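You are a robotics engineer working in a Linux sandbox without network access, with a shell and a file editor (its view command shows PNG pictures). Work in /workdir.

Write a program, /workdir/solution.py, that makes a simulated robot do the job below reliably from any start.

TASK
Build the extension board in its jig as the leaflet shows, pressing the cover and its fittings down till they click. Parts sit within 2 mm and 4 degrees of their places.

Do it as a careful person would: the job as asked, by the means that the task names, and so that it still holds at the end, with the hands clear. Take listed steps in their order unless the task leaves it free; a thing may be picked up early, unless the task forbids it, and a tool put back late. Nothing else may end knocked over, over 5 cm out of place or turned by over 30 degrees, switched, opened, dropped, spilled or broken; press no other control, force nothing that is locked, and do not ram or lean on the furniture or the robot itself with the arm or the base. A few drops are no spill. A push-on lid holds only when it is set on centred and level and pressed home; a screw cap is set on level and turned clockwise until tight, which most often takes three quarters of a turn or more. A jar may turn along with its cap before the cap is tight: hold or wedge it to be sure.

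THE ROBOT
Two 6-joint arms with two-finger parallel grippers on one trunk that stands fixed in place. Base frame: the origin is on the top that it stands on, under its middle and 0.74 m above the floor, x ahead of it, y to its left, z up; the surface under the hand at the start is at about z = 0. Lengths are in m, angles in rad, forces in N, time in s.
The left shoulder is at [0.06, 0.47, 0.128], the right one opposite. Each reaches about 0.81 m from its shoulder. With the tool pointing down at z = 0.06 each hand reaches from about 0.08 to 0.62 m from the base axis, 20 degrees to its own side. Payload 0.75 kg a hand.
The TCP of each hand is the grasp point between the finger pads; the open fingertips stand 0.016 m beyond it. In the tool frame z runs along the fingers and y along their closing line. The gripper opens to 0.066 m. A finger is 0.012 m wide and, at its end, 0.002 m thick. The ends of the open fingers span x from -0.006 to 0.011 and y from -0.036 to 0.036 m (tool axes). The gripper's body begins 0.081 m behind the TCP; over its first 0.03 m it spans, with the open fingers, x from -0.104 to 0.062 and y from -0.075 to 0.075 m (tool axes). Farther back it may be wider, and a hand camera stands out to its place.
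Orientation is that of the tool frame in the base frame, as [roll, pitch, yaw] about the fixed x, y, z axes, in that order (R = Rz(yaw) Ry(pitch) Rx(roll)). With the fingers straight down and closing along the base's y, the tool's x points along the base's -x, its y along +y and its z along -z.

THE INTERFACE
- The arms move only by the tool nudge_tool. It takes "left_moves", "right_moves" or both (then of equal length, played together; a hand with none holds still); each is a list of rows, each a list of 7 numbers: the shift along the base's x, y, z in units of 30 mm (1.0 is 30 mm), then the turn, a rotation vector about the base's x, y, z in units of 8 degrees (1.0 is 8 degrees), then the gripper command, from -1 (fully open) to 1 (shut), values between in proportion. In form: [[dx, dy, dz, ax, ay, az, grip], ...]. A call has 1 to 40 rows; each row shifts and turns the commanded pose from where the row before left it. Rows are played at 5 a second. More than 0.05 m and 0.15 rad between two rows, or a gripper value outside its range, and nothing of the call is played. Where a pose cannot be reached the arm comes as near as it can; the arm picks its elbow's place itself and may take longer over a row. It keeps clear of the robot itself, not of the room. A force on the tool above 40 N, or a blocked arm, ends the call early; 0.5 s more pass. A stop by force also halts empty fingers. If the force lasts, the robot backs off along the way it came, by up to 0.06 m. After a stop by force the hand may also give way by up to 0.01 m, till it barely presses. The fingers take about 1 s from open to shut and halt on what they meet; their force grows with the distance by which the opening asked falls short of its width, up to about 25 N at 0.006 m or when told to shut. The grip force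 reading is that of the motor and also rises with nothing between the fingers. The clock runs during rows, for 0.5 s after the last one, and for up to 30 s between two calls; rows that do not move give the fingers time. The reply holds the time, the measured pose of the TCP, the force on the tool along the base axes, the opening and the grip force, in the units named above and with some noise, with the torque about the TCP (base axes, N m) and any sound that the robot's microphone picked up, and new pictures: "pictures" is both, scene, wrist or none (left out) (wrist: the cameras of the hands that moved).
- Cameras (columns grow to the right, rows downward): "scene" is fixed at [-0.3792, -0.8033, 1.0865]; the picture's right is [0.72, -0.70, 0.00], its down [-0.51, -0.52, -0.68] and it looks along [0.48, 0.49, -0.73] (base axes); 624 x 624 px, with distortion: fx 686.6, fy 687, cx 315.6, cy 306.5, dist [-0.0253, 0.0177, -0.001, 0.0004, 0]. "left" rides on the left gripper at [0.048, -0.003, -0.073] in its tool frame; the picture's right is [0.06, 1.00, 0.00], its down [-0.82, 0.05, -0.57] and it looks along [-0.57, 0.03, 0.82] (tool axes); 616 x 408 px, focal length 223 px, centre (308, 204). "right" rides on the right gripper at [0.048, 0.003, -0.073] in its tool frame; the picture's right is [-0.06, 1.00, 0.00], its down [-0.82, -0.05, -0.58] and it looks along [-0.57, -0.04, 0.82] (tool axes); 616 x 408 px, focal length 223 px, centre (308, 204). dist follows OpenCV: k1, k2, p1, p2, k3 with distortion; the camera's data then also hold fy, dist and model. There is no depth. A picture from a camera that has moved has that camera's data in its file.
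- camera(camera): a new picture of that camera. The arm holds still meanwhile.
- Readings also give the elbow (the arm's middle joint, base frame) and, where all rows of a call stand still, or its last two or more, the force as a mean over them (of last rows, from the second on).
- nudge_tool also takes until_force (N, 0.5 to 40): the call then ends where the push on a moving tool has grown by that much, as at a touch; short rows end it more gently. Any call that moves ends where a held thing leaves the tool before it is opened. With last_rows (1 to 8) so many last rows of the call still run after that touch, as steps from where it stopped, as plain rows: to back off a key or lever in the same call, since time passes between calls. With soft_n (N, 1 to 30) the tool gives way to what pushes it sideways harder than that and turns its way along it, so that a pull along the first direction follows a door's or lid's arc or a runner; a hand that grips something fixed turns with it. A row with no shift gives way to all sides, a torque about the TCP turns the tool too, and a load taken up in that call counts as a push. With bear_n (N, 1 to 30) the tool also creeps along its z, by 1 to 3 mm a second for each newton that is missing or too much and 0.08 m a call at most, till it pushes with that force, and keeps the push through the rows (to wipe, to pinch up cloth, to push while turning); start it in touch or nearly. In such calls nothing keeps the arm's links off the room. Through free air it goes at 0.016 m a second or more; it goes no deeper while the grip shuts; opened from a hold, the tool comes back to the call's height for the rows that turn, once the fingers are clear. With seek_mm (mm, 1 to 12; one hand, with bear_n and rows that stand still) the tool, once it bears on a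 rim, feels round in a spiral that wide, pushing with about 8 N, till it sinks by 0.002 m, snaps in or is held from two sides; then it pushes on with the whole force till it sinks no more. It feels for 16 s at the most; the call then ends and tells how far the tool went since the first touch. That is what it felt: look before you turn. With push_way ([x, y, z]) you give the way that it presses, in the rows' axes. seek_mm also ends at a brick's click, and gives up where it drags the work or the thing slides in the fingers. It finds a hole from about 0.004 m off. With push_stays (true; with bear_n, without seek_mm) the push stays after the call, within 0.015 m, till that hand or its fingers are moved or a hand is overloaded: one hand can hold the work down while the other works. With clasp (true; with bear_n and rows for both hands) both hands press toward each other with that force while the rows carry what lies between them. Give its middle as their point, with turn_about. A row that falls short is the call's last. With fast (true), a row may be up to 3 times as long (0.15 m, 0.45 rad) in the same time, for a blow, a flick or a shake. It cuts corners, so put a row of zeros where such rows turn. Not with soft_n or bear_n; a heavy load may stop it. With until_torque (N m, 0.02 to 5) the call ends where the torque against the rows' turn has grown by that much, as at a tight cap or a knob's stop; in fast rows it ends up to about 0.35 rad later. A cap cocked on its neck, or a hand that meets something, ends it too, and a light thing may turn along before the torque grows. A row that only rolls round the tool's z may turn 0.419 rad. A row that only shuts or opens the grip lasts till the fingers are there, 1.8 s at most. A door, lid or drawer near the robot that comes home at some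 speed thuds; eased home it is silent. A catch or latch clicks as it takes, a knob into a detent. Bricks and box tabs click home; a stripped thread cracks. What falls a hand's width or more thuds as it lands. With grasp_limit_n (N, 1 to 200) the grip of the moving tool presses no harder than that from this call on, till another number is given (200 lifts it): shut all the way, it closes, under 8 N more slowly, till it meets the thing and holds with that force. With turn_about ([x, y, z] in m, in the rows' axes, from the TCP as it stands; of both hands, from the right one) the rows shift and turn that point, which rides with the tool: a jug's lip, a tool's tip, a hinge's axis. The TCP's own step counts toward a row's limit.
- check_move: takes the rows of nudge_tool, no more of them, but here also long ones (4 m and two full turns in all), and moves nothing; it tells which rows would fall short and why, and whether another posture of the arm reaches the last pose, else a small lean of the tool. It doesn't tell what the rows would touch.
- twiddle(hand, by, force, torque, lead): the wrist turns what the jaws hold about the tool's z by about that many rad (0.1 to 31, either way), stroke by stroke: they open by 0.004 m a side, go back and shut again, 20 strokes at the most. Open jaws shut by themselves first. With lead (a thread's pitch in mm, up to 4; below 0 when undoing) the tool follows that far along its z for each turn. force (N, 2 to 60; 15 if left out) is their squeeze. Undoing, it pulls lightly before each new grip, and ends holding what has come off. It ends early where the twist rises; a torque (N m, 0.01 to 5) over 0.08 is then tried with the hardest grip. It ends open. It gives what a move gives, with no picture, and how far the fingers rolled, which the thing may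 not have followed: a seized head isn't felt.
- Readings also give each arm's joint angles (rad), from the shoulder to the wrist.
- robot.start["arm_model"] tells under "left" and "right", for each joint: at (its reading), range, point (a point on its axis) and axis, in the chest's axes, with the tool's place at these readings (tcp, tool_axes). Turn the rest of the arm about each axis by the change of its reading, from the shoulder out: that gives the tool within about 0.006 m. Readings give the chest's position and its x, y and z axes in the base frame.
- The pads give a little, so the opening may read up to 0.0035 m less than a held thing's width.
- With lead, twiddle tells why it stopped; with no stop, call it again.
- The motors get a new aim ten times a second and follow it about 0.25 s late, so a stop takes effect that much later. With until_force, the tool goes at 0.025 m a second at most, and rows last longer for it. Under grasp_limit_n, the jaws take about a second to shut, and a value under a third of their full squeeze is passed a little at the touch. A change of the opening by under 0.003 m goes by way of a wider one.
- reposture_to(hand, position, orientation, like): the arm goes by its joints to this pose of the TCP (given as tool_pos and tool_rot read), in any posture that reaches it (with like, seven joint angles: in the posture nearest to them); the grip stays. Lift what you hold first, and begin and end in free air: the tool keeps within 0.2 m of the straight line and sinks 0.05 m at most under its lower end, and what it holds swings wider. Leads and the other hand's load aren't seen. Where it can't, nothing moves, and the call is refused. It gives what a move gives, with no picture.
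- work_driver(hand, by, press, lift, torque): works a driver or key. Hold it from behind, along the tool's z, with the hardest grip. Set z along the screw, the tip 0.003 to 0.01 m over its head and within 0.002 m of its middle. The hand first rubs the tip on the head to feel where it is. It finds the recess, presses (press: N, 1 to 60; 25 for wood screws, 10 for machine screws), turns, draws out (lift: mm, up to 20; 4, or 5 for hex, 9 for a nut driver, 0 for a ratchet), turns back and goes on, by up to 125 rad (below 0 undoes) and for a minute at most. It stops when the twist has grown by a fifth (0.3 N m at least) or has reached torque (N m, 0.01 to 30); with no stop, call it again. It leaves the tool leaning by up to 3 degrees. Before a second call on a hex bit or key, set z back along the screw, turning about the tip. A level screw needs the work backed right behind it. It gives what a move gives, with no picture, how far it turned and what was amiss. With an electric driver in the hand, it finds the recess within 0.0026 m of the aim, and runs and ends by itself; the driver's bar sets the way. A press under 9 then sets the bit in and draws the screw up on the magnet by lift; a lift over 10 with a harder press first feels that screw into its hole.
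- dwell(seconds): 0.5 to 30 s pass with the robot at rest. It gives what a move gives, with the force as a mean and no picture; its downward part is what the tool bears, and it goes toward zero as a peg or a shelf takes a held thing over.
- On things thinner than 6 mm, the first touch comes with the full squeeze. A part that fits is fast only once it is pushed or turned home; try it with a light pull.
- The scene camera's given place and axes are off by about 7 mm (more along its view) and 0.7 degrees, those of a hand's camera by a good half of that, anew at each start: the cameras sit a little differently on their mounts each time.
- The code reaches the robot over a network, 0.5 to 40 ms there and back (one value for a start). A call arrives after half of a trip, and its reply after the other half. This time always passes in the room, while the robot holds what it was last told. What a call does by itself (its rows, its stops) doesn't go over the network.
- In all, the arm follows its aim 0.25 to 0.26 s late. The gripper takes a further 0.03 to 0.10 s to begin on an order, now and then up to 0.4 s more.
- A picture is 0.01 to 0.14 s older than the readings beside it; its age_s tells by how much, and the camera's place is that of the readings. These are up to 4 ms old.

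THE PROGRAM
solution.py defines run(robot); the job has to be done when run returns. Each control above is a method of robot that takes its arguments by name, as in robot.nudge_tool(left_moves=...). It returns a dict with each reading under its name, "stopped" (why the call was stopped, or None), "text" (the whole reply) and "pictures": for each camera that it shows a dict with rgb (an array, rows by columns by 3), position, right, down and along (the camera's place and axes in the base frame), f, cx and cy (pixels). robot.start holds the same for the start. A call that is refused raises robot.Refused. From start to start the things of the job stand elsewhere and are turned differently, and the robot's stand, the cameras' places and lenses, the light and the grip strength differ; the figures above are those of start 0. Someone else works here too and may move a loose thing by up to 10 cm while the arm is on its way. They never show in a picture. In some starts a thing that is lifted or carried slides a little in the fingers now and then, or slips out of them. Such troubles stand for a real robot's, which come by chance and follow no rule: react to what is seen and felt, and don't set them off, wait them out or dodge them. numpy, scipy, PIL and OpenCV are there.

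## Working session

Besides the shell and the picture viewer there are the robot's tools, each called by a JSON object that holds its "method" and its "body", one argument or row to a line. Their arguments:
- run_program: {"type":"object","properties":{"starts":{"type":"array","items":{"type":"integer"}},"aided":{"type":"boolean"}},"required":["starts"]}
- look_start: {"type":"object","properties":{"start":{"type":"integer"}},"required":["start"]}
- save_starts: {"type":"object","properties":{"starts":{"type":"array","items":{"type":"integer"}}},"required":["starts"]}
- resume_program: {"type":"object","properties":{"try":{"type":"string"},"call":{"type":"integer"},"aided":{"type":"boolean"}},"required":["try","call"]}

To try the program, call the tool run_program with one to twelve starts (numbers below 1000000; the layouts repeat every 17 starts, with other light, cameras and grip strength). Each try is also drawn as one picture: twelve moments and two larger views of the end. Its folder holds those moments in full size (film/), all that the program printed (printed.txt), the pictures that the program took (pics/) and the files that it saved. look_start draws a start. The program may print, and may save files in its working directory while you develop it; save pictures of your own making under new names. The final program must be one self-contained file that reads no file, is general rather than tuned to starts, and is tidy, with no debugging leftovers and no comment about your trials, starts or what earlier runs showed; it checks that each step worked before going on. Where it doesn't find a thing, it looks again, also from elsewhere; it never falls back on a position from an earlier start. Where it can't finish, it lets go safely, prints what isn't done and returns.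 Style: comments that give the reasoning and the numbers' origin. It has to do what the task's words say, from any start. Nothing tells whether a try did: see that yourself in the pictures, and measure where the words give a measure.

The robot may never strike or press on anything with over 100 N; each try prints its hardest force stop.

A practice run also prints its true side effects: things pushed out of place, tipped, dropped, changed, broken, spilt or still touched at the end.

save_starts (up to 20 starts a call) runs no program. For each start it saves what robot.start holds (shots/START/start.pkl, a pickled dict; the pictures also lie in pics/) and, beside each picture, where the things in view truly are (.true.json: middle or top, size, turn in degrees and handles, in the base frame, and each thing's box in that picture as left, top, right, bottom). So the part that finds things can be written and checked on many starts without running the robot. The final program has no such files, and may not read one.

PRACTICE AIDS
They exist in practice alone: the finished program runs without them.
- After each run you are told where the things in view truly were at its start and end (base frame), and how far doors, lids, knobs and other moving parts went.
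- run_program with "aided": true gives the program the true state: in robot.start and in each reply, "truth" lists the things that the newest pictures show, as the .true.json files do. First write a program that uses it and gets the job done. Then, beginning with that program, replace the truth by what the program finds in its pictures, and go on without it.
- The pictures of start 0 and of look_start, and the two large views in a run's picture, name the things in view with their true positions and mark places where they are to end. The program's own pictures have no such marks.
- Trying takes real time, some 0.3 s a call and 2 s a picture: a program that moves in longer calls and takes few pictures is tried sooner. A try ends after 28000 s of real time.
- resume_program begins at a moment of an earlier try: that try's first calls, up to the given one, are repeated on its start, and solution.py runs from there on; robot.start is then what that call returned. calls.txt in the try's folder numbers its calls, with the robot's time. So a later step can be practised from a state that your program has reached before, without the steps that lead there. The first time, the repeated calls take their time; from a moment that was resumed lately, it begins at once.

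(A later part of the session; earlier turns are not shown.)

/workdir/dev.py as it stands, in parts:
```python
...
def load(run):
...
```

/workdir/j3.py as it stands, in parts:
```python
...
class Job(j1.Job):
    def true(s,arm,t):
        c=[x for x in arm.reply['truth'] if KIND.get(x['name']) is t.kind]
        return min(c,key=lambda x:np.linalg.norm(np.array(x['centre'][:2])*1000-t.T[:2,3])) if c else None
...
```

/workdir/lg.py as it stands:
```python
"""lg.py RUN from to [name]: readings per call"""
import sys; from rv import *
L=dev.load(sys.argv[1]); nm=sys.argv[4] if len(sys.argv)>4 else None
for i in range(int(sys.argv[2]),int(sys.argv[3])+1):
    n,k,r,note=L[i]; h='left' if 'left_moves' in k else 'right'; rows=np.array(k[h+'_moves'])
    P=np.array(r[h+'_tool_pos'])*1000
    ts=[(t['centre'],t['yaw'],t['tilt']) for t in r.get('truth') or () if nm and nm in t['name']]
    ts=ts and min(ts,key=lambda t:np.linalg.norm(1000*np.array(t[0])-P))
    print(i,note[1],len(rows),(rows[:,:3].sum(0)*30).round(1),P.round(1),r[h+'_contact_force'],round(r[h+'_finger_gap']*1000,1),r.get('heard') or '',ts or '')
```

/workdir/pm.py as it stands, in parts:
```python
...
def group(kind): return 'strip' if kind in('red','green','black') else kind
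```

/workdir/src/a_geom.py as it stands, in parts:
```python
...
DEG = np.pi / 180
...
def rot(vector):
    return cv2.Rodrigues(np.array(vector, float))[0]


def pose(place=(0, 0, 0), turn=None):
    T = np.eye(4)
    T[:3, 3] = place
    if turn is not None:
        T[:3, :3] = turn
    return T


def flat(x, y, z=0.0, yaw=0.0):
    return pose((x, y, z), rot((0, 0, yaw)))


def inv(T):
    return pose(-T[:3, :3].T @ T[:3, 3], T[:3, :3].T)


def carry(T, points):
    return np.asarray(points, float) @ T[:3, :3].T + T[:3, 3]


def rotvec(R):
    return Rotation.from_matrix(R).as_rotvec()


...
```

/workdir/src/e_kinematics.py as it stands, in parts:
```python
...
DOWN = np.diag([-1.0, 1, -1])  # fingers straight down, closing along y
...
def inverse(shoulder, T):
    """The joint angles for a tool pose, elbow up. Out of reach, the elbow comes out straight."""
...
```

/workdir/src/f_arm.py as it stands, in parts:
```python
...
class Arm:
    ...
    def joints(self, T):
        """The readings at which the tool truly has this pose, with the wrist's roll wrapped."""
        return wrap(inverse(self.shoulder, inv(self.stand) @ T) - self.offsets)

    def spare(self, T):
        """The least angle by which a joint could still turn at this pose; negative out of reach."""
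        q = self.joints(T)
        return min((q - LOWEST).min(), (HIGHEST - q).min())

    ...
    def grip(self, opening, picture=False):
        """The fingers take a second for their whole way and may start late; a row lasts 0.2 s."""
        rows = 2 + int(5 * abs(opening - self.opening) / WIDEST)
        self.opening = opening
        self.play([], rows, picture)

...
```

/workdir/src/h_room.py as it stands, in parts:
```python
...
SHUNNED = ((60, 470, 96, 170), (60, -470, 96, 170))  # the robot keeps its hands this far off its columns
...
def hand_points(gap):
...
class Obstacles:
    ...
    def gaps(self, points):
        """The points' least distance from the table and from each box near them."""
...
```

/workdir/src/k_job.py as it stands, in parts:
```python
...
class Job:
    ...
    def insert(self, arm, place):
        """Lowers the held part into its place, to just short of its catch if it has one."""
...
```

```bash
cd /workdir && cat src/h_room.py src/e_kinematics.py; export OMP_NUM_THREADS=1; python lg.py 024_start26 187 204 socket | cut -c1-200
```

```text
from g_calibration import *
#<
# ---------------------------------------------------------------------------------------------
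# The room as boxes, the hand as points, and the choice of grasps and ways that keep them apart.
# ---------------------------------------------------------------------------------------------

NEAR = 20       # mm beyond which an obstacle is of no concern
CRUISE = 40     # least height of a travelling hand: over any loose part, wherever it was put
LET_GO = 6      # mm by which the fingers open to leave a part in its place
# What stands of the robot on the table, as (x, y, radius, height): the mast, and for each arm its
# base plate and column.
FIXTURES = ((0, 0, 58, 110), (-25, 0, 57, 600),
            (40, 470, 108, 24), (60, 470, 72, 180), (40, -470, 108, 24), (60, -470, 72, 180))
SHUNNED = ((60, 470, 96, 170), (60, -470, 96, 170))  # the robot keeps its hands this far off its columns


class Thing:
    """One object with its best known pose."""

    def __init__(self, rest, T):
        self.kind, self.rest, self.T = rest.kind, rest, T
        self.sighting = None     # the best one: (arm, joint angles, pose in the camera)
        self.distance = np.inf   # from which that was taken
        self.merit = 0           # how well it has matched at best
        self.confirmed = None, 0  # the last picture that it was fitted to, and how well it matched
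        self.lead = 0            # by how much its present turn has matched better than any other
        self.doubt = None        # if it may lie tilted: the covariance of its pose, in the base frame
        self.seat = None         # its pose in the board's frame, once it is built in


def box_points(low, high, spacing):
    """Points on the edges and faces of a box."""
    axes = [np.linspace(a, b, int((b - a) / spacing) + 2) for a, b in zip(low, high)]
    points = np.stack(np.meshgrid(*axes), -1).reshape(-1, 3)
    return points[((points == low) | (points == high)).any(1)]


# The gripper's rail, its two camera brackets and the wrist, within the stated outline.
GRIPPER = np.vstack([box_points(low, high, 22) for low, high in (
    ((-28, -76, -111), (28, 76, -66)), ((-104, -26, -125), (64, 26, -72)), ((-45, -45, -230), (45, 45, -125)))])


@functools.lru_cache(64)
def hand_points(gap):
    points = [GRIPPER]
    for side, (mesh, place) in zip(FINGERS, finger_body(gap)):
        root, tip = carry(place, mesh.faces[0][0][::-1]), carry(place, mesh.faces[-1][0])
        for share in (0, 0.07, 0.14, 0.22, 0.31, 0.42, 0.55, 0.75, 1):
            ring = tip + share * (root - tip)
            points += [ring, (ring + np.roll(ring, 1, 0)) / 2]
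        points.append(carriage_corners(gap, side))
    return np.vstack(points)


def load_points(kind):
    return box_points(kind.mesh.low, kind.mesh.high, 14)


def overlap(a, b):
    """Whether two parts are taken to lie deep in each other."""
    def share(inner, outer):
        mesh, points = outer.kind.mesh, carry(inv(outer.T) @ inner.T @ inv(inner.rest.T), inner.rest.probes - 3 * Z)
        return ((points > mesh.low - 3) & (points < mesh.high + 1)).all(1).mean()

    stacked = a.kind is not b.kind and (a.kind in (SHELL, COVER) or b.kind in (SHELL, COVER))
    return bool(a.kind.grips and b.kind.grips) and not stacked and max(share(a, b), share(b, a)) > 0.4


class Room:
    def __init__(self):
        self.things, self.random = [], np.random.default_rng(0)

    @staticmethod
    def holds(points, margin=0):
        """Whether these points lie on the stretch of table that the arms serve."""
        return (np.abs(points[:, 0] - 320) < 350 + margin) & (np.abs(points[:, 1]) < 740 + margin)

    def loose(self, kind):
        return [thing for thing in self.things if thing.kind is kind and thing.seat is None]

    def built(self):
        return [thing for thing in self.things if thing.seat is not None]

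    def height(self, points, kind):
        """The height at which a part's foot would rest at these points."""
        height = np.zeros(len(points))
        for thing in self.things if kind.grips else ():
            if thing.kind in (STAND, BLOCK, JIG) or thing.kind in (SHELL, COVER) and thing.seat is not None:
                low, high = thing.kind.mesh.blocks[0]
                local = carry(inv(thing.T), points[:, :3])[:, :2]
                over = ((local > low[:2]) & (local < high[:2])).all(1)
                sunk = (SLOT if thing.kind is STAND and kind in STRIPS.values()
                        else kind.depth if thing.kind is BLOCK and kind.turns == ROUND else 0)
                height[over] = np.maximum(height[over], thing.T[2, 3] + high[2] - sunk)
        return height

    def dropped(self, kind, T):
        """The pose in which a part comes to lie from T: over all else, with its middle lowest."""
        mesh = kind.mesh
        middle = carry(T, (mesh.low + mesh.high) / 2)
        points = np.vstack([carry(T, mesh.corners + share * (mesh.successors - mesh.corners)) - middle
                            for share in np.arange(0, 1, min(12 / kind.radius, 0.5))])
        # A brush of 1.5 mm with an edge may be an error of the position, so the part is shrunk by that.
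        inner = (points @ T[:3, :3] * (1 - 3 / (mesh.high - mesh.low))) @ T[:3, :3].T + middle
        sky = View.from_above(1)
        below = [(thing.kind.mesh, inv(sky.camera) @ thing.T) for thing in self.things
                 if thing.kind is not LEAFLET and (thing.kind is not kind or thing.seat is not None)]
        ground = np.maximum(sky.camera[2, 3] - sky.cast(below, sky.project(carry(inv(sky.camera), inner)))[1], 0)
        z, a, b = optimize.linprog([1, 0, 0], -np.c_[np.ones(len(points)), points[:, :2]], points[:, 2] - ground,
                                   bounds=[(0, None), (-0.6, 0.6), (-0.6, 0.6)]).x
        return pose(np.r_[middle[:2], z], rot(np.arctan([b, -a, 0]))) @ pose(-middle) @ T

    def obstacles(self, skip=()):
        """Boxes, some with rounded upright edges: (pose of the middle, half size, rounding)."""
        boxes = [(flat(x, y), (0, 0, height), radius) for x, y, radius, height in FIXTURES + SHUNNED]
        for thing in self.things:
            if thing.kind is LEAFLET:  # its leaning face and its prop, 8 mm thicker than they are
                face = thing.T @ pose(turn=rot(-X * LEAFLET_LEAN))
                boxes += [(face @ pose((0, 5, 153)), (218, 13, 161), 0),
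                          (thing.T @ pose((0, 140, 0)), (218, 61, 150), 0)]
            elif thing not in skip:
                boxes += [(thing.T @ pose((low + high) / 2), (high - low) / 2, 0)
                          for low, high in thing.kind.mesh.blocks]
        return Obstacles(boxes)

    def free_spots(self, thing, rest):
        """Poses on bare table near a thing, with 25 mm round it for the fingers."""
        corners = carry(rest.T, thing.kind.mesh.corners)
        half = np.r_[corners.max(0)[:2] + 15, 0]
        ground, obstacles = box_points(5 * Z - half, 5 * Z + half, 12), self.obstacles([thing])
        places = [(x, y) for x in range(120, 500, 30) for y in range(-570, 571, 30)]
        spots = []
        for x, y in sorted(places, key=lambda place: np.linalg.norm(thing.T[:2, 3] - place)):
            yaw = self.random.uniform(0, np.pi)
            for turn in (yaw, yaw + QUARTER):
                if (obstacles.gaps(carry(flat(x, y, 0, turn), ground))[1:] > 10).all():
                    spots += [flat(x, y, 0, turn + half_turn) @ rest.T for half_turn in (0, np.pi)]
            if len(spots) >= (80 if rest.upright else 8):
                break
        return spots


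class Obstacles:
    def __init__(self, boxes):
        poses, self.halves, self.roundings = (np.array(column, float) for column in zip(*boxes))
        self.turns, self.middles = poses[:, :3, :3], poses[:, :3, 3]
        self.extents = np.einsum("bij,bj->bi", np.abs(self.turns), self.halves) + NEAR + self.roundings[:, None]

    def gaps(self, points):
        """The points' least distance from the table and from each box near them."""
        gaps, low, high = [points[:, 2].min()], points.min(0), points.max(0)
        for b in np.flatnonzero(((self.middles - self.extents < high) & (self.middles + self.extents > low)).all(1)):
            near = points[(np.abs(points - self.middles[b]) < self.extents[b]).all(1)]
            if len(near):
                out = np.abs((near - self.middles[b]) @ self.turns[b]) - self.halves[b]
                side = (np.hypot(*np.maximum(out[:, :2], 0).T) + np.minimum(out[:, :2].max(1), 0)
                        - self.roundings[b])
                out = np.c_[side, out[:, 2]]
                gaps.append((np.hypot(*np.maximum(out, 0).T) + np.minimum(out.max(1), 0)).min())
        return np.array(gaps)

    def crowding(self, points):
        """A cost that is slight for gaps over 4 mm and grows steeply as they close."""
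        return np.exp(np.minimum((2 - self.gaps(points)) / 1.2, 12)).sum()


def raised(T, height):
    return pose(Z * height) @ T


def joint_path(arm, corners):
    """Joint angles through these postures, in rows of at most 25 mm and 0.11 rad."""
    path = []
    for a, b in zip(corners, corners[1:]):
        poses = [arm.tool_at(a + share * (b - a)) for share in np.linspace(0, 1, 5)]
        steps = np.array([to_twist(inv(p) @ q) for p, q in zip(poses, poses[1:])])
        count = int(4 * max(np.linalg.norm(steps[:, :3], axis=1).max() / 25,
                            np.linalg.norm(steps[:, 3:], axis=1).max() / 0.11) + 0.99)
        path += [a + (b - a) * k / count for k in range(1, count + 1)]
    return path or corners[-1:]


def plan_way(arm, goal, obstacles, points):
    """The shortest of many ways to a pose that keeps `points` of the tool 15 mm off everything."""
    random = np.random.default_rng(0)

    def clearance(path):
        cloud = np.vstack([carry(arm.tool_at(q), points) for q in path])
        return min(obstacles.gaps(cloud).min(), cloud[:, 2].min() - CRUISE + 15)

    def above(T, q, height):
        higher = arm.joints(arm.within_reach(raised(T, height))) if height > 0 else q
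        return q + wrap(higher - q)

    # From close quarters the way leads straight up first; into them, straight down.
    ends = (arm.tool, arm.q), (goal, arm.joints(goal))
    clear = [max((above(T, q, height) for height in range(0, 90, 10)), key=lambda q: min(clearance([q]), 12))
             for T, q in ends]
    wanted, heights = min(15, clearance(clear) - 2), [arm.tool_at(q)[2, 3] for q in clear]
    ways = [clear]
    for level in min(heights) + np.arange(0, 200, 12):
        up, down = (above(T, q, max(level, height) - T[2, 3]) for (T, q), height in zip(ends, heights))
        ways.append([up, down])
        for _ in range(12):
            # Detours, with the wrist's roll done early, late or at a spot where a long part has room.
            waist = (up[0] + down[0]) / 2 + random.uniform(-1, 1) * (abs(up[0] - down[0]) / 2 + 0.3)
            place = arm.shoulder * [1, 1, 0] + rot(Z * waist) @ [random.uniform(190, 520), 0, level]
            via = arm.joints(arm.within_reach(pose(place, DOWN)))
            rolls = [np.r_[via[:5], up[5] + share * (down[5] - up[5])]
                     for share in np.sort(np.clip(random.uniform(-0.7, 1.7, 2), 0, 1))]
            ways.append([up, *rolls, down])

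    def length(corners):
        places = [arm.tool_at(q)[:3, 3] for q in (clear[0], *corners, clear[1])]
        return np.linalg.norm(np.diff(places, axis=0) * [1, 1, 2], axis=1).sum()

    best = (-np.inf, None)
    for corners in sorted(ways, key=length):
        room = clearance(joint_path(arm, [clear[0], *corners, clear[1]]))
        best = max(best, (room, corners), key=lambda entry: entry[0])
        if best[0] >= wanted:
            break
    if best[0] < min(wanted, 3):
        raise Setback(f"the {arm.hand} arm has no clear way")
    return joint_path(arm, [arm.q, *best[1], ends[1][1]])


class Grasp:
    """One way to hold a part: `tool` is the tool's pose in the part's frame."""

    def __init__(self, tips, turn, width, lean, cost):
        self.width, self.cost = width, cost
        self.tool = pose(tips, rot(Z * turn) @ rot(Y * lean) @ DOWN) @ pose(-FINGERTIP)


@functools.cache
def grasps_of(kind, upright):
    """An upright part is held as it will be built in; a fallen one anyhow, by its upper part."""
    if upright:
        slides = np.array([0, -0.5, 0.5, -1, 1]) * kind.slide if kind.slide else [0]
        # The corner of a leaning fingertip, 5 mm from its middle, hangs lower.
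        return [Grasp(kind.grip_at + [slide, 0, 5 * abs(np.sin(lean))], turn + flip, width, lean, (slide / 35) ** 2)
                for turn, width in kind.grips for flip in (0, np.pi)
                for lean in np.arange(-36, 37, 6) * DEG for slide in slides]
    grips = [(QUARTER, 16)] if kind in STRIPS.values() else kind.grips  # a strip's tab, by its ends
    return [Grasp(kind.grip_at + 4 * Z - rot(Z * (turn + flip)) @ rot(Y * lean) @ Z * depth,
                  turn + flip, width, lean, cost)
            for turn, width in grips for flip in (0, np.pi) for lean in np.arange(-180, 180, 5) * DEG
            for depth, cost in ((3, 0), (1, 1.5), (-1, 5))]


def strain(arm, T):
    """A cost for leaning, for working near a joint's end, and for doing again what has gone wrong."""
    lean = np.pi - tilt_of(T)
    if lean > 56 * DEG:  # the gripper's body would meet the table
        return np.inf
    spare = min(arm.spare(T), arm.spare(raised(T, 30)))
    repeats = sum(np.linalg.norm((T - other)[:2, 3]) < 70 and np.trace(T[:3, :3] @ other[:3, :3].T) > 2.85
                  for other in arm.mishaps)  # a trace of 2.85 is a turn of 22 degrees
    return np.inf if spare < 0.03 else 0.06 / spare + (lean / (17 * DEG)) ** 2 + 0.4 * repeats ** 3


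Transfer = collections.namedtuple("Transfer", "cost arm grasp opening target")


def plan_transfer(arms, thing, targets, obstacles, kept=None):
    """The best way to bring a thing to one of `targets`. The grasp of the `kept` one is preferred."""
    options = []
    for arm, grasp in itertools.product(arms, grasps_of(thing.kind, thing.rest.upright)):
        cost = grasp.cost + strain(arm, thing.T @ grasp.tool) - (bool(kept) and kept[1:3] == (arm, grasp))
        if cost < np.inf:
            options += [(cost + strain(arm, T @ grasp.tool), arm, grasp, T) for T in targets]

    @functools.cache
    def taking(grasp):
        """The fingers like 6 mm a side for coming down, and make do with 3.5."""
        openings = [(penalty, min(grasp.width + extra, WIDEST)) for extra, penalty in ((12, 0), (7, 0.7))]
        return min((penalty + obstacles.crowding(carry(thing.T @ grasp.tool, hand_points(opening))), opening)
                   for penalty, opening in openings)

    best = Transfer(np.inf, None, None, None, None)
    for cost, arm, grasp, T in sorted(options, key=lambda option: option[0]):
        if cost >= best.cost:
            break
        cost += taking(grasp)[0]
        if cost < best.cost:
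            leaving = raised(T, 2.5 * thing.kind.clicks) @ grasp.tool
            cost += obstacles.crowding(carry(leaving, hand_points(grasp.width + LET_GO)))
        if cost < best.cost:
            best = Transfer(cost, arm, grasp, taking(grasp)[1], T)
    return best
from d_vision import *
#<
# ---------------------------------------------------------------------------------------------
# Kinematics, with the lengths and ranges of robot.start["arm_model"]. Joint angles count from the
# upright arm, about the axes below, so that both arms share one model.
# ---------------------------------------------------------------------------------------------

X, Y, Z = np.eye(3)
UPPER_ARM, FOREARM, HAND = np.array([59.5, 0, 300]), 300, 199.7
CHAIN = ((Z, 0 * Z), (Y, UPPER_ARM), (Y, FOREARM * Z), (Z, 0 * Z), (Y, 0 * Z), (Z, HAND * Z))
# The true ranges less a margin for the sag. The wrist is kept bent, clear of its singular posture.
LOWEST = np.array([-2.9, -1.7, 0.4, -1.5, 0.15, -2.98])
HIGHEST = np.array([2.9, 1.15, 3.03, 1.5, 2.14, 2.98])
DOWN = np.diag([-1.0, 1, -1])  # fingers straight down, closing along y


def forward(shoulder, q, screws=None):
    """The tool's pose. A list given as `screws` receives each joint's twist in the base frame."""
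    place, turn = shoulder, np.eye(3)
    for (axis, link), angle in zip(CHAIN, q):
        if screws is not None:
            screws.append(np.r_[np.cross(place, turn @ axis), turn @ axis])
        turn = turn @ rot(axis * angle)
        place = place + turn @ link
    return pose(place, turn)


def inverse(shoulder, T):
    """The joint angles for a tool pose, elbow up. Out of reach, the elbow comes out straight."""
    x, y, height = T[:3, 3] - HAND * T[:3, 2] - shoulder
    upper, offset = np.linalg.norm(UPPER_ARM), np.arctan2(UPPER_ARM[0], UPPER_ARM[2])
    cosine = (x * x + y * y + height ** 2 - upper ** 2 - FOREARM ** 2) / (2 * upper * FOREARM)
    bend, waist = np.arccos(np.clip(cosine, -1, 1)), np.arctan2(y, x)
    lean = (np.arctan2(np.hypot(x, y), height)
            - np.arctan2(FOREARM * np.sin(bend), upper + FOREARM * np.cos(bend)))
    M = rot(-Y * (lean + bend)) @ rot(-Z * waist) @ T[:3, :3]
    return np.array([waist, lean - offset, bend + offset, np.arctan2(M[1, 2], M[0, 2]),
                     np.arccos(np.clip(M[2, 2], -1, 1)), np.arctan2(M[2, 1], -M[2, 0])])
187 press 5 [ 0.4  2.5 50.2] [198.2  47.7 101.2] [0.8, 0.3, -4.2] 0.0  ([0.104, -0.024, 0.01], 165.0, 0)
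188 hover 29 [  14.2 -489.   -42.9] [ 209.8 -436.3   82.3] [0.9, 0.8, 3.0] 51.7  ([0.207, -0.445, 0.01], 154.0, 0)
189 close 7 [ -0.3  -0.1 -42.3] [ 210.6 -436.5   56.6] [0.9, 0.7, 1.7] 51.7  ([0.207, -0.445, 0.01], 154.0, 0)
190 descend 8 [-1.8  0.7 -6.3] [ 208.1 -438.5   61.4] [-0.2, -1.0, 2.9] 51.7  ([0.207, -0.445, 0.01], 154.0, 0)
191 descend 8 [-3.2 -2.1 -5.1] [ 203.9 -443.    71. ] [-3.1, 0.5, -0.2] 51.7  ([0.207, -0.445, 0.01], 154.0, 0)
192 descend 8 [-2.8 -0.9 -4. ] [ 204.4 -445.3   81. ] [0.9, -0.8, 4.0] 51.7  ([0.207, -0.445, 0.01], 154.0, 0)
193 recover 4 [-3.3 -7.  61.3] [ 197.  -452.5  136.9] [-0.9, 1.1, -4.2] 51.7  ([0.207, -0.445, 0.01], 154.0, 0)
194 recover 1 [0. 0. 0.] [ 197.1 -452.5  137. ] [-1.1, 1.4, -4.1] 51.7  ([0.207, -0.445, 0.01], 154.0, 0)
195 hover 11 [ 10.1  15.5 -59.9] [ 210.5 -436.6   81. ] [0.0, -0.4, 3.7] 51.7  ([0.207, -0.445, 0.01], 154.0, 0)
196 close 7 [ -0.3   0.6 -42. ] [ 210.5 -436.5   45. ] [0.6, -0.5, 3.0] 51.7  ([0.207, -0.445, 0.01], 154.0, 0)
197 descend 8 [-0.4  0.5 -5.5] [ 210.3 -436.9   47.2] [1.0, 0.6, 3.3] 51.7  ([0.207, -0.445, 0.01], 154.0, 0)
198 descend 8 [-2.4 -0.6 -4.5] [ 206.1 -439.6   56.8] [-2.3, -0.5, 1.8] 51.7  ([0.207, -0.445, 0.01], 154.0, 0)
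199 descend 8 [-2.7 -1.4 -4. ] [ 206.1 -439.5   56.8] [-3.5, -1.1, 0.3] 51.7  ([0.207, -0.445, 0.01], 154.0, 0)
200 recover 3 [-1.9 -2.8 39. ] [ 201.5 -443.2   92.7] [-0.2, 1.1, -4.8] 51.7  ([0.207, -0.445, 0.01], 154.0, 0)
201 recover 1 [0. 0. 0.] [ 201.6 -443.1   92.9] [-0.5, 0.8, -4.9] 51.7  ([0.207, -0.445, 0.01], 154.0, 0)
202 hover 39 [  0.4  -9.5 -12.8] [ 206.4 -451.    85.6] [0.4, -2.0, 3.6] 51.7  ([0.207, -0.445, 0.01], 154.0, 0)
203 close 7 [ -0.9   2.7 -42.7] [ 206.5 -450.3   77.8] [0.0, 0.2, 3.1] 51.7  ([0.207, -0.445, 0.01], 154.0, 0)
204 close 6 [ -1.5   1.8 -36. ] [ 206.  -450.4   77.4] [0.3, -0.2, 2.5] 51.7  ([0.207, -0.445, 0.01], 154.0, 0)
```

```bash
cd /workdir && ls -t x*.py | head -3; cat x13.py; cat dev.py; grep -l check_move *.py; ls runs/023_start22; cat runs/023_start22/printed.txt | head -30 | cut -c1-400
```

```text
x13.py
x12.py
x11.py
import sys,pickle; from rv import *
S=np.array([60.,470,128])
for run in sys.argv[1:]:
    L=pickle.load(open(f'runs/{run}/log.pkl','rb')); C=forward(S,L[0][2]); out={}
    for tag,rows,q,F,M,t in L[1:]:
        T=forward(S,q); out.setdefault(tag,[]).append(np.r_[(T-C)[:3,3],F])
    for tag,E in out.items():
        if tag in('first','up'): continue
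        E=np.array(E); print(tag,'sd',E.std(0).round(2))
        for k in(2,4): print('   ',' '.join('%.1f'%x for x in E[:,k]))
"""Development helpers: logging proxy."""
import pickle, time, copy, numpy as np
class Logged:
    def __init__(s,robot):
        s._r=robot; s.Refused=robot.Refused; s.start=robot.start; s.log=[('start',{},s._slim(robot.start),None)]; s.note=None
    def _slim(s,r):
        r=dict(r)
        if r.get('pictures'):
            import cv2
            r['pictures']={c:{**{a:b for a,b in p.items() if a!='rgb'},'png':cv2.imencode('.png',np.ascontiguousarray(p['rgb']))[1]} for c,p in r['pictures'].items()}
        return r
    def __getattr__(s,n):
        def f(**k):
            try: r=getattr(s._r,n)(**k)
            except s.Refused as e:
                s.log.append((n,k,{'refused':str(e)},None)); raise
            s.log.append((n,copy.deepcopy(k),s._slim(r),copy.deepcopy(s.note() if callable(s.note) else s.note))); return r
        return f
    def save(s): pickle.dump(s.log,open('log.pkl','wb'))
def load(run):
    import cv2
    L=pickle.load(open(f'/workdir/runs/{run}/log.pkl','rb'))
    class P(dict):
        def __missing__(s,k):
            if k=='rgb': return cv2.imdecode(s['png'],1)
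            raise KeyError(k)
    for n,k,r,_ in L:
        if r.get('pictures'): r['pictures']={c:P(p) for c,p in r['pictures'].items()}
    return L
TRACE=[None,None]
def fmt(a):
    if isinstance(a,(float,np.floating)): return '%.2f'%a
    if isinstance(a,np.ndarray): return '['+' '.join('%.1f'%x for x in a.ravel())+']'
    if isinstance(a,(tuple,list)): return '('+' '.join(fmt(x) for x in a)+')'
    return str(a)
def trace(*a):
    if TRACE[0]: print(len(TRACE[1].log)-1,*[fmt(x) for x in a],file=TRACE[0],flush=True)
def tw(T):
    from scipy.spatial.transform import Rotation
    return np.r_[T[:3,3],Rotation.from_matrix(T[:3,:3]).as_rotvec(degrees=True)]
def devrun(robot,Job):
    import traceback
    robot=Logged(robot); TRACE[:]=open('trace.txt','w'),robot; t0=time.process_time()
    try:
        s=Job(robot); s.kind='survey'
        robot.note=lambda:(s.kind,s.phase,[(x.kind.name,x.T.copy(),x.seat) for x in s.room.things],[(a.offsets,a.mount,a.held and a.held[1],a.stand) for a in s.arms])
        s.run()
    except BaseException: trace('EV crash',traceback.format_exc()); print('crash')
    finally: trace('end',time.process_time()-t0); robot.save()
NAMES={'shell':'white lower shell','red strip':'red contact strip','green strip':'green contact strip','black strip':'black contact strip','cover':'blue cover','socket':'socket insert','switch':'switch module'}
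def truth_of(thing,reply):
    """truth minus belief of a thing: centre (base axes), yaw, true tilt"""
    k=thing.kind; c=thing.T[:3,:3]@((k.mesh.low+k.mesh.high)/2)+thing.T[:3,3]
    ts=[t for t in reply.get('truth') or () if t['name']==NAMES.get(k.name,k.name)]
    if not ts: return None
    t=min(ts,key=lambda t:np.linalg.norm(1000*np.array(t['centre'])-c)); T=thing.T
    per=360/k.turns; y=(t['yaw']-np.degrees(np.arctan2(T[1,0]-T[0,1],T[0,0]+T[1,1]))+per/2)%per-per/2
    return np.r_[1000*np.array(t['centre'])-c,y*(k.turns<3),t['tilt'],np.degrees(np.arccos(min(T[2,2],1)))]
calls.txt
cm.pkl
film
film.png
printed.txt
solution.py
```

```bash
cd /workdir && cat runs/023_start22/solution.py | tail -40; python - <<'E'
import pickle
d=pickle.load(open('runs/023_start22/cm.pkl','rb'))
print(type(d),len(d)); 
for x in (d if isinstance(d,list) else list(d.items()))[:4]: print(str(x)[:900]); print()
E
cat build.py
```

```text
import sys; sys.path.insert(0,'/workdir'); sys.path.insert(0,'/workdir/src')
from h_room import *
import pickle
def run(robot):
    arm=Arm(robot,'right'); rnd=np.random.default_rng(1); out=[]
    def row(a,b): return np.r_[(b-a)[:3,3]/30,rotvec(b[:3,:3]@a[:3,:3].T)/(8*DEG),0.4].tolist()
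    T0=arm.tool; obs=Room().obstacles()
    while len(out)<500:
        mast=len(out)%5==4
        if mast: p=np.r_[rnd.uniform(30,200),rnd.uniform(-200,60),rnd.uniform(15,50)]
        else: p=arm.shoulder*[1,1,0]+rot(Z*rnd.uniform(-100,100)*DEG)@[rnd.uniform(115,215),0,rnd.uniform(15,50)]
        T=pose(p,rot(Z*rnd.uniform(-np.pi,np.pi))@rot(Y*rnd.uniform(-20,20)*DEG*(rnd.random()<.5))@DOWN)
        g=obs.gaps(carry(T,hand_points(20)))[1:]; g=g.min() if len(g) else 25
        if min(arm.spare(T),arm.spare(raised(T,60)))<.05 or g<-5 or (g>24 and rnd.random()<.7) or abs(arm.joints(T)[5]-arm.q[5])>2.6: continue
        mid=pose(arm.shoulder*[1,1,0]+rot(Z*arm.joints(T)[0])@[330 if not mast else 400,0,160],T[:3,:3]); mid0=pose(mid[:3,3],T0[:3,:3])
        ways=[T0,mid0,mid,raised(T,100),T]
        try: r=robot.check_move(right_moves=[row(a,b) for a,b in zip(ways,ways[1:])])
        except robot.Refused as e: r={'text':'REFUSED '+str(e)}
        out.append((T,g,r['text']))
    pickle.dump(out,open('cm.pkl','wb'))
<class 'list'> 500
(array([[ 2.20638952e-02, -9.99756390e-01,  5.87679619e-04,
         2.21493511e+02],
       [-9.99401944e-01, -2.20717203e-02, -2.66194228e-02,
        -5.22972002e+02],
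       [ 2.66259091e-02,  0.00000000e+00, -9.99645468e-01,
         1.59645690e+01],
       [ 0.00000000e+00,  0.00000000e+00,  0.00000000e+00,
         1.00000000e+00]]), np.float64(16.080601551386692), "right hand would fall short: row 4 (row 4: the arm would meet the robot's body; short by 0.043 m and 0.0 rad; no clear posture reaches the last pose from here; it does with the tool turned by [-0.192, 0.175, 0.0] rad about the base axes)")

(array([[-9.95674171e-01,  9.29136434e-02,  0.00000000e+00,
         1.88295459e+02],
       [ 9.29136434e-02,  9.95674171e-01,  0.00000000e+00,
        -6.10193203e+02],
       [ 0.00000000e+00,  0.00000000e+00, -1.00000000e+00,
         2.48143065e+01],
       [ 0.00000000e+00,  0.00000000e+00,  0.00000000e+00,
         1.00000000e+00]]), np.float64(54.51054078588277), 'every row is in reach')

(array([[  -0.8460002 ,   -0.53318258,    0.        ,  264.07757059],
       [  -0.53318258,    0.8460002 ,    0.        , -482.68758269],
       [   0.        ,    0.        ,   -1.        ,   29.79509174],
       [   0.        ,    0.        ,    0.        ,    1.        ]]), 25, 'every row is in reach')

(array([[ 2.74527631e-02,  9.99609538e-01,  5.20744348e-03,
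         1.44847627e+02],
       [ 9.82097104e-01, -2.79422917e-02,  1.86291455e-01,
        -2.84974846e+02],
       [ 1.86364223e-01,  0.00000000e+00, -9.82480726e-01,
         3.81124383e+01],
       [ 0.00000000e+00,  0.00000000e+00,  0.00000000e+00,
         1.00000000e+00]]), np.float64(9.872946021545772), 'every row is in reach')

import glob,sys
out=[]
for i,f in enumerate(sorted(glob.glob('/workdir/src/[a-z]_*.py'))):
    s=open(f).read(); out.append((s.split('#<\n',1)[1] if i else s).strip('\n'))
s='\n\n\n'.join(out)+'\n'
if len(sys.argv)>1 and sys.argv[1]=='dev': s="import sys; sys.path.insert(0,'/workdir')\n"+s
else: s=''.join(l for l in s.splitlines(True) if not l.rstrip().endswith('#dev'))
compile(s,'solution.py','exec'); open('/workdir/solution.py','w').write(s); print(len(s.splitlines()),'lines')
```

```bash
cd /workdir && export OMP_NUM_THREADS=1 && cat > z1.py <<'E'
import sys,pickle,re; sys.path.insert(0,'src')
from h_room import *
import dev
d=pickle.load(open('runs/023_start22/cm.pkl','rb'))
try: d2=pickle.load(open('cm2.pkl','rb')); print(type(d2),len(d2))
except Exception as e: print(e)
S=np.array([60.,-470,128])
sh=Obstacles([(flat(x, y), (0, 0, height), radius) for x, y, radius, height in SHUNNED])
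def gap(T,o=20):
    g=sh.gaps(carry(T,hand_points(o)))[1:]; return g.min() if len(g) else 30
rows=[]
for T,g,t in d:
    if np.hypot(*(T[:2,3]-S[:2]))>230: continue
    bad='row 4:' in t; m=re.search(r'row 4: ([^;]*); short by ([\d.]+)',t)
    rows.append((gap(T),bad,m and m.group(1),m and float(m.group(2)),T))
rows.sort(key=lambda r:r[0])
for r in rows:
    if (r[0]>0 and r[1]) or (r[0]<0 and not r[1]):
        T=r[4]; q=inverse(S,T); print('%.1f'%r[0],r[1:4],(inv(T)@np.r_[S[:2],T[2,3]+80,1])[:3].round(),np.degrees(q).round(), T[2,3].round())
L=dev.load('024_start26')
from scipy.spatial.transform import Rotation
for i in (188,189,190,191,192,196,197,198,202,203,204):
    r=L[i][2]; T=pose(1000*np.array(r['right_tool_pos']),Rotation.from_euler('xyz',r['right_tool_rot']).as_matrix())
    print(i,gap(T,52).round(1),gap(T,20).round(1),(inv(T)@np.r_[S[:2],T[2,3]+80,1])[:3].round(),np.degrees(inverse(S,T)).round(),T[:3,3].round())
E
python z1.py
```

```text
<class 'list'> 456
-26.3 (False, None, None) [-156.  -72.  -77.] [-82. -20. 153.  -1.  48. 156.] 26.0
-26.2 (False, None, None) [-123.  -93.  -80.] [-51. -26. 155.   0.  51. 143.] 35.0
-25.8 (False, None, None) [-151.  -78.  -80.] [-31. -22. 153.   0.  50. 153.] 34.0
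-25.4 (False, None, None) [-170.  -52.  -80.] [  9. -21. 151.   0.  50. 163.] 35.0
-25.3 (False, None, None) [-152.  -78.  -80.] [-13. -23. 152.   0.  52. 153.] 41.0
-24.6 (False, None, None) [ 135.   15. -117.] [ 45. -40. 161.   3.  45.  -9.] 49.0
-24.5 (False, None, None) [-174.  -42.  -80.] [-58. -21. 150.   0.  51. 167.] 40.0
-24.3 (False, None, None) [136.  31. -80.] [ 49. -28. 159.   0.  49. -13.] 25.0
-23.9 (False, None, None) [136. -27. -80.] [ 17. -32. 157.   0.  55.  11.] 43.0
-23.9 (False, None, None) [-173.  -53. -122.] [-12. -22. 156.   8.  34. 155.] 26.0
-23.5 (False, None, None) [ -44. -147.  -80.] [-75. -24. 156.   0.  48. 107.] 25.0
-22.9 (False, None, None) [ -29. -149.  -80.] [-82. -27. 155.   1.  51. 100.] 36.0
-22.8 (False, None, None) [135.  43. -80.] [ 59. -32. 155.   0.  56. -18.] 49.0
-22.5 (False, None, None) [137. -26. -80.] [-58. -31. 157.   0.  55.  11.] 42.0
-22.4 (False, None, None) [ 138.   30. -112.] [-94. -35. 161.   5.  43. -18.] 39.0
-22.2 (False, None, None) [-172.  -54. -138.] [-29. -25. 156.  11.  33. 151.] 40.0
-22.1 (False, None, None) [138.  49. -99.] [-24. -29. 160.   4.  43. -24.] 26.0
-22.0 (False, None, None) [ 140.  -43. -114.] [ 44. -33. 160.  -7.  42.  25.] 38.0
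-21.8 (False, None, None) [-24. 150. -80.] [ 98. -25. 157.   0.  48. -99.] 26.0
-21.6 (False, None, None) [-77. 132. -80.] [  97.  -27.  155.    0.   53. -120.] 40.0
-21.2 (False, None, None) [-125.  -99. -109.] [ 87. -29. 157.  12.  43. 128.] 37.0
-20.8 (False, None, None) [ -87. -123.  -80.] [-99. -27. 156.   0.  52. 125.] 36.0
-20.5 (False, None, None) [ -83. -127.  -80.] [-74. -26. 156.   0.  50. 123.] 30.0
-20.3 (False, None, None) [137.  47. -80.] [-26. -30. 156.   0.  54. -19.] 41.0
-18.9 (False, None, None) [-124.  -98.  -42.] [ 65. -15. 149. -11.  63. 156.] 35.0
-18.8 (False, None, None) [-38. 153. -95.] [ 99. -24. 157. -23.  49. -77.] 31.0
-18.6 (False, None, None) [-142.  -89.  -43.] [ 43. -16. 147.  -8.  63. 158.] 41.0
-18.5 (False, None, None) [-157.  -83.  -80.] [-36. -22. 151.   0.  51. 152.] 40.0
-18.3 (False, None, None) [142.  29. -80.] [-93. -24. 159.   0.  45. -12.] 15.0
-17.6 (False, None, None) [142.   4. -78.] [  5. -27. 158.  -0.  50.  -2.] 27.0
-17.3 (False, None, None) [143.  28. -80.] [-97. -31. 155.   0.  56. -11.] 50.0
-17.3 (False, None, None) [ 116.   96. -124.] [ 45. -29. 161.  24.  37. -66.] 28.0
-17.2 (False, None, None) [-174.  -64.  -88.] [ 73. -21. 150.   1.  49. 158.] 43.0
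-17.0 (False, None, None) [ 146.  -34. -125.] [ 60. -35. 159.  -7.  40.  21.] 46.0
-16.8 (False, None, None) [ 126.  -82. -121.] [ 79. -29. 162. -18.  36.  54.] 24.0
-16.5 (False, None, None) [ 143.  -54. -110.] [ 25. -32. 158.  -7.  44.  28.] 42.0
-16.3 (False, None, None) [-176.  -60.  -80.] [-22. -16. 151.   0.  45. 161.] 20.0
-16.2 (False, None, None) [-165.  -78. -109.] [ -8. -25. 152.   6.  45. 148.] 49.0
-15.0 (False, None, None) [-123. -105.  -80.] [ 63. -22. 155.   0.  47. 140.] 25.0
-14.9 (False, None, None) [-86. 136. -96.] [  20.  -28.  155.  -12.   49. -109.] 42.0
-14.9 (False, None, None) [130.  73. -80.] [ -6. -30. 154.   0.  55. -29.] 48.0
-14.8 (False, None, None) [124. -84. -91.] [ 97. -26. 159.  -4.  43.  39.] 20.0
-14.5 (False, None, None) [ 49. 155. -80.] [-74. -25. 154.   0.  51. -72.] 38.0
-14.4 (False, None, None) [ 131.  -79. -112.] [-47. -31. 159. -11.  42.  44.] 36.0
-14.2 (False, None, None) [145. -33. -80.] [-33. -28. 156.   0.  52.  13.] 36.0
-14.1 (False, None, None) [-169.  -80. -114.] [ 60. -22. 153.   8.  41. 147.] 38.0
-13.4 (False, None, None) [ 132.   79. -104.] [ 29. -31. 157.   8.  46. -40.] 40.0
-12.7 (False, None, None) [-127. -106.  -80.] [-20. -22. 154.   0.  49. 140.] 30.0
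-12.4 (False, None, None) [ 147.   54. -121.] [ 31. -27. 161.  11.  33. -32.] 21.0
-12.0 (False, None, None) [ -93. -129.  -80.] [ 62. -26. 154.   0.  52. 126.] 40.0
-11.8 (False, None, None) [-125. -107.  -80.] [-25. -24. 153.   0.  52. 139.] 40.0
-10.8 (False, None, None) [-156.  -93.  -80.] [-25. -20. 150.   0.  49. 149.] 35.0
-10.2 (False, None, None) [152.  34. -93.] [ 63. -26. 158.   2.  44. -14.] 25.0
-10.1 (False, None, None) [150.  28. -80.] [ 59. -23. 157.   0.  45. -11.] 17.0
-10.1 (False, None, None) [-182.  -62.  -80.] [ 73. -15. 150.   0.  44. 161.] 20.0
-9.9 (False, None, None) [ 153.   10. -129.] [ 45. -32. 160.   2.  36.  -6.] 38.0
-9.7 (False, None, None) [142.  59. -55.] [ 75. -21. 151.  -4.  60. -17.] 41.0
-9.6 (False, None, None) [ -83. -142.  -80.] [-85. -23. 154.   0.  50. 120.] 33.0
-9.5 (False, None, None) [ 54. 158. -80.] [-82. -24. 152.   0.  52. -71.] 41.0
-9.4 (False, None, None) [-165.  -87.  -80.] [-91. -18. 150.   0.  48. 152.] 30.0
-9.1 (False, None, None) [-80. 148. -95.] [  19.  -24.  155.  -12.   47. -104.] 35.0
-8.7 (False, None, None) [151.   7. -80.] [ 46. -25. 157.   0.  48.  -2.] 26.0
-8.6 (False, None, None) [149.  11. -52.] [ -1. -17. 153.  -1.  55.  -3.] 20.0
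-8.2 (False, None, None) [ 94. 134. -76.] [ 70. -23. 153.  -3.  51. -52.] 33.0
-8.0 (False, None, None) [-131. -106.  -39.] [-78. -14. 147. -11.  64. 155.] 40.0
-7.7 (False, None, None) [-165.  -90.  -80.] [ -9. -20. 148.   0.  52. 151.] 45.0
-7.5 (False, None, None) [ 56. 160. -80.] [ 83. -25. 151.   0.  54. -71.] 50.0
-7.4 (False, None, None) [152. -17. -80.] [ 91. -26. 156.   0.  50.   6.] 33.0
-7.2 (False, None, None) [ -39. -164.  -80.] [ 85. -25. 152.   0.  53. 104.] 45.0
-6.7 (False, None, None) [-123. -113.  -74.] [-63. -20. 153.  -3.  49. 140.] 25.0
-5.9 (False, None, None) [ -96. -138. -109.] [-114.  -27.  155.   18.   47.  105.] 45.0
-5.8 (False, None, None) [139.  76. -80.] [-92. -26. 154.   0.  52. -29.] 38.0
-5.5 (False, None, None) [-183.  -71.  -80.] [ 10. -15. 149.   0.  46. 159.] 24.0
-5.2 (False, None, None) [  31. -167.  -85.] [  2. -23. 153. -10.  49.  91.] 36.0
-4.8 (False, None, None) [155.  24. -80.] [-25. -26. 154.   0.  52.  -9.] 38.0
-4.5 (False, None, None) [154.  42. -80.] [  4. -21. 156.   0.  46. -15.] 19.0
-4.5 (False, None, None) [-145.  107. -134.] [ -88.  -25.  154.  -20.   39. -123.] 47.0
-4.2 (False, None, None) [-125. -115.  -80.] [ 84. -23. 152.   0.  51. 137.] 39.0
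-4.1 (False, None, None) [ 116. -102.  -80.] [ 92. -27. 154.   0.  53.  41.] 41.0
-4.1 (False, None, None) [ -67. -161.  -95.] [ 26. -24. 152.  14.  50.  97.] 46.0
-4.1 (False, None, None) [-102. -132.  -70.] [-81. -22. 152.  -5.  54. 134.] 37.0
-3.9 (False, None, None) [-139. -108.  -41.] [-45. -15. 145. -10.  65. 154.] 48.0
-3.7 (False, None, None) [156.  24. -80.] [ 46. -23. 156.   0.  47.  -9.] 25.0
-3.3 (False, None, None) [154.   9. -48.] [-26. -15. 152.  -1.  55.  -2.] 19.0
-3.2 (False, None, None) [ -4. 169. -84.] [110. -17. 155. -21.  46. -66.] 17.0
-3.1 (False, None, None) [  50. -166.  -80.] [-75. -20. 153.   0.  47.  73.] 27.0
-3.0 (False, None, None) [ -63. -162.  -80.] [ 77. -19. 153.   0.  46. 111.] 23.0
-2.6 (False, None, None) [-175.  -86.  -80.] [-47. -13. 150.   0.  44. 154.] 17.0
-2.5 (False, None, None) [156. -45. -80.] [-33. -25. 154.   0.  51.  16.] 38.0
-1.9 (False, None, None) [-110. -122.  -80.] [-55. -23. 154.   0.  50. 132.] 33.0
-1.8 (False, None, None) [  58. -166. -106.] [ 24. -18. 155. -29.  44. 104.] 24.0
-1.8 (False, None, None) [ -98. -139.  -80.] [-91. -19. 154.   0.  45. 125.] 20.0
-1.7 (False, None, None) [ 75. 158. -80.] [-74. -23. 151.   0.  52. -65.] 44.0
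-1.1 (False, None, None) [-17. 171. -80.] [  9. -24. 151.   0.  52. -96.] 44.0
-1.0 (False, None, None) [ 146.   80. -102.] [-60. -23. 157.   7.  39. -37.] 20.0
-1.0 (False, None, None) [149.  68. -64.] [ 40. -21. 151.  -3.  56. -21.] 38.0
-0.9 (False, None, None) [ 112. -120.  -80.] [-52. -26. 152.   0.  55.  47.] 50.0
-0.9 (False, None, None) [ 101.  140. -105.] [-49. -24. 155.  16.  44. -72.] 37.0
-0.5 (False, None, None) [ 96. 143. -77.] [-12. -21. 152.  -2.  50. -54.] 34.0
-0.4 (False, None, None) [-189.  -71.  -80.] [ 55. -14. 148.   0.  47. 159.] 28.0
-0.2 (False, None, None) [-193.  -62.  -80.] [ 10. -13. 148.   0.  44. 162.] 20.0
2.3 (True, "the arm would meet the robot's body", 0.005) [ 123. -105.  -80.] [ 72. -24. 154.   0.  50.  41.] 33.0
2.9 (True, "the arm would meet the robot's body", 0.017) [ -93. -151.  -80.] [ 97. -17. 153.   0.  44. 122.] 18.0
3.5 (True, "the arm would meet the robot's body", 0.003) [ 117. -118.  -51.] [ 67. -16. 149.  11.  59.  31.] 34.0
188 2.7 2.7 [116. 119. -49.] [ 26. -23. 144. -11.  73. -33.] [ 210. -436.   82.]
189 3.3 3.3 [116. 119. -49.] [ 26. -19. 147. -12.  66. -31.] [ 211. -436.   57.]
190 1.4 1.4 [115. 118. -48.] [ 26. -20. 147. -12.  68. -31.] [ 208. -438.   61.]
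191 -3.7 -3.7 [109. 117. -48.] [ 26. -22. 146. -12.  71. -32.] [ 204. -443.   71.]
192 -4.6 -4.6 [108. 118. -48.] [ 26. -23. 145. -12.  74. -33.] [ 204. -445.   81.]
196 11.0 11.0 [122. 118. -36.] [ 30. -12. 146. -14.  67. -25.] [ 210. -436.   45.]
197 10.2 10.2 [121. 119. -36.] [ 30. -13. 146. -14.  68. -26.] [ 210. -437.   47.]
198 6.0 6.0 [116. 118. -36.] [ 30. -15. 145. -14.  71. -27.] [ 206. -440.   57.]
202 -19.8 -19.8 [ -83. -120.  -83.] [  7. -37. 150.   0.  66. 124.] [ 206. -451.   86.]
203 -24.9 -24.9 [ -84. -120.  -83.] [  7. -36. 151.   0.  63. 124.] [ 206. -450.   78.]
204 -25.3 -25.3 [ -83. -119.  -83.] [  7. -36. 151.   1.  63. 124.] [ 206. -450.   77.]
```

```bash
cd /workdir && python - <<'E'
import pickle,re,collections
d=pickle.load(open('runs/023_start22/cm.pkl','rb'))
c=collections.Counter(re.sub(r'-?\d+\.\d+','#',t) for T,g,t in d)
for k,v in c.most_common(): print(v,k)
E
cat src/a_geom.py | head -60
```

```text
276 every row is in reach
141 right hand would fall short: row 4 (row 4: the arm would meet the robot's body; short by # m and # rad; no clear posture reaches the last pose from here; it does with the tool turned by [#, #, #] rad about the base axes)
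38 right hand would fall short: row 4 (row 4: the arm would meet the robot's body; short by # m and # rad; no clear posture reaches the last pose from here)
25 right hand would fall short: row 2, 3, 4 (row 2: joint 6 at its end (1 is at the shoulder); short by # m and # rad; another posture of the arm reaches the last pose)
12 right hand would fall short: row 2, 3, 4 (row 2: joint 6 at its end (1 is at the shoulder); short by # m and # rad; no clear posture reaches the last pose from here; it does with the tool turned by [#, #, #] rad about the base axes)
1 right hand would fall short: row 4 (row 4: the arm would meet the robot's body; short by # m and # rad; another posture of the arm reaches the last pose)
1 right hand would fall short: row 2, 3 (row 2: the arm would meet the robot's body; short by # m and # rad; another posture of the arm reaches the last pose)
1 right hand would fall short: row 1, 2, 3, 4 (row 1: the arm would meet the robot's body; short by # m and # rad; another posture of the arm reaches the last pose)
1 right hand would fall short: row 2, 3, 4 (row 2: the arm would meet the robot's body; short by # m and # rad; another posture of the arm reaches the last pose)
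1 right hand would fall short: row 2 (row 2: the arm would meet the other arm; short by # m and # rad; another posture of the arm reaches the last pose)
1 right hand would fall short: row 1, 2 (row 1: the arm would meet the robot's body; short by # m and # rad; another posture of the arm reaches the last pose)
1 right hand would fall short: row 4 (row 4: the arm would meet the other arm; short by # m and # rad; another posture of the arm reaches the last pose)
1 right hand would fall short: row 2 (row 2: the arm would meet the robot's body; short by # m and # rad; another posture of the arm reaches the last pose)
import collections
import functools
import itertools

import cv2
import numpy as np
from scipy import ndimage, optimize
from scipy.spatial.transform import Rotation

from dev import trace, tw, truth_of  #dev
DEG = np.pi / 180


# ---------------------------------------------------------------------------------------------
# Poses: 4 x 4 matrices in mm. A twist is [shift in mm, rotation vector in rad].
# ---------------------------------------------------------------------------------------------

def rot(vector):
    return cv2.Rodrigues(np.array(vector, float))[0]


def pose(place=(0, 0, 0), turn=None):
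    T = np.eye(4)
    T[:3, 3] = place
    if turn is not None:
        T[:3, :3] = turn
    return T


def flat(x, y, z=0.0, yaw=0.0):
    return pose((x, y, z), rot((0, 0, yaw)))


def inv(T):
    return pose(-T[:3, :3].T @ T[:3, 3], T[:3, :3].T)


def carry(T, points):
    return np.asarray(points, float) @ T[:3, :3].T + T[:3, 3]


def rotvec(R):
    return Rotation.from_matrix(R).as_rotvec()


def from_twist(twist):
    return pose(twist[:3], rot(twist[3:6]))


def to_twist(T):
    return np.r_[T[:3, 3], rotvec(T[:3, :3])]


def adjoint(T):
    """Turns a twist given in the frame T into the same motion in T's parent frame."""
    A = np.kron(np.eye(2), T[:3, :3])
    A[:3, 3:] = np.cross(T[:3, 3], T[:3, :3], axisb=0, axisc=0)
    return A
```

```bash
cd /workdir && python - <<'E'
import glob,json,numpy as np
out=[]
for s in range(17):
    fs=glob.glob(f'shots/{s}/**/*.true.json',recursive=True)
    seen={}
    for f in fs:
        d=json.load(open(f)); d=d if isinstance(d,list) else d.get('things') or d
        for t in d:
            c=t.get('centre') or t.get('middle') or t.get('top')
            if c: seen[(t['name'],tuple(c))]=np.array(c)*1000
    for (n,_),c in seen.items():
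        r=np.hypot(c[0]-60,abs(c[1])-470); m=np.hypot(c[0],c[1])
        if r<200 or m<130: out.append((round(r),round(m),s,n,c.round().tolist()))
for o in sorted(out): print(o)
E
```

```text
(123, 364, 7, 'terminal block', [94.0, 352.0, 10.0])
(149, 326, 7, 'socket insert', [56.0, -321.0, 10.0])
(149, 491, 9, 'socket insert', [207.0, -445.0, 10.0])
(155, 325, 15, 'pilot lens', [75.0, 316.0, 10.0])
(158, 316, 9, 'green contact strip', [44.0, -313.0, 12.0])
(162, 336, 10, 'socket insert', [112.0, -317.0, 10.0])
(167, 458, 0, 'black contact strip', [214.0, -405.0, 12.0])
(173, 375, 4, 'red contact strip', [168.0, -335.0, 12.0])
(174, 343, 15, 'green contact strip', [137.0, -314.0, 12.0])
(178, 361, 13, 'switch module', [161.0, 323.0, 11.0])
(182, 313, 13, 'socket insert', [106.0, -294.0, 10.0])
(183, 331, 5, 'red contact strip', [134.0, -303.0, 12.0])
(185, 413, 7, 'white lower shell', [207.0, 357.0, 11.0])
(188, 356, 14, 'black contact strip', [166.0, -315.0, 12.0])
(188, 454, 14, 'white lower shell', [231.0, 391.0, 11.0])
(195, 305, 13, 'terminal block', [114.0, 283.0, 10.0])
(198, 420, 9, 'white lower shell', [222.0, 357.0, 11.0])
(399, 118, 2, 'socket insert', [94.0, -72.0, 10.0])
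(430, 121, 0, 'terminal block', [113.0, 43.0, 10.0])
(448, 107, 9, 'socket insert', [104.0, -24.0, 10.0])
(451, 114, 6, 'socket insert', [112.0, -22.0, 10.0])
```

```bash
cd /workdir && cat > solution.py <<'E'
import sys; sys.path.insert(0,'/workdir'); sys.path.insert(0,'/workdir/src')
from h_room import *
import pickle
def run(robot):
    arm=Arm(robot,'right'); rnd=np.random.default_rng(2); out=[]
    def row(a,b,g): return np.r_[(b-a)[:3,3]/30,rotvec(b[:3,:3]@a[:3,:3].T)/(8*DEG),g].tolist()
    T0=arm.tool
    for opening in (66,30):
      arm.grip(opening); g=1-2*opening/66; n=len(out)
      while len(out)<n+350:
        az=rnd.uniform(-70,105)*DEG; u=rot(Z*az)@X; z=rnd.uniform(15,50) if rnd.random()<.7 else rnd.uniform(50,150)
        R=rot(Z*rnd.uniform(-np.pi,np.pi))@rot(Y*rnd.uniform(-45,45)*DEG*(rnd.random()<.75))@DOWN
        at=lambda r:pose(arm.shoulder*[1,1,0]+u*r+Z*z,R)
        if min(arm.spare(at(r)) for r in (250,200,165))<.03 or abs(arm.joints(at(250))[5]-arm.q[5])>2.6: continue
        mid=pose(arm.shoulder*[1,1,0]+u*330+Z*160,R); mid0=pose(mid[:3,3],T0[:3,:3])
        radii=250-4.5*np.arange(36)
        ways=[T0,mid0,mid]+[at(r) for r in radii]
        try: r=robot.check_move(right_moves=[row(a,b,g) for a,b in zip(ways,ways[1:])])
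        except robot.Refused as e: r={'text':'REFUSED '+str(e)}
        out.append((opening,az,z,R,radii,dict(r)))
    pickle.dump(out,open('cm.pkl','wb')); print(str(out[0][-1])[:500])
E
```

```text
(no output)
```

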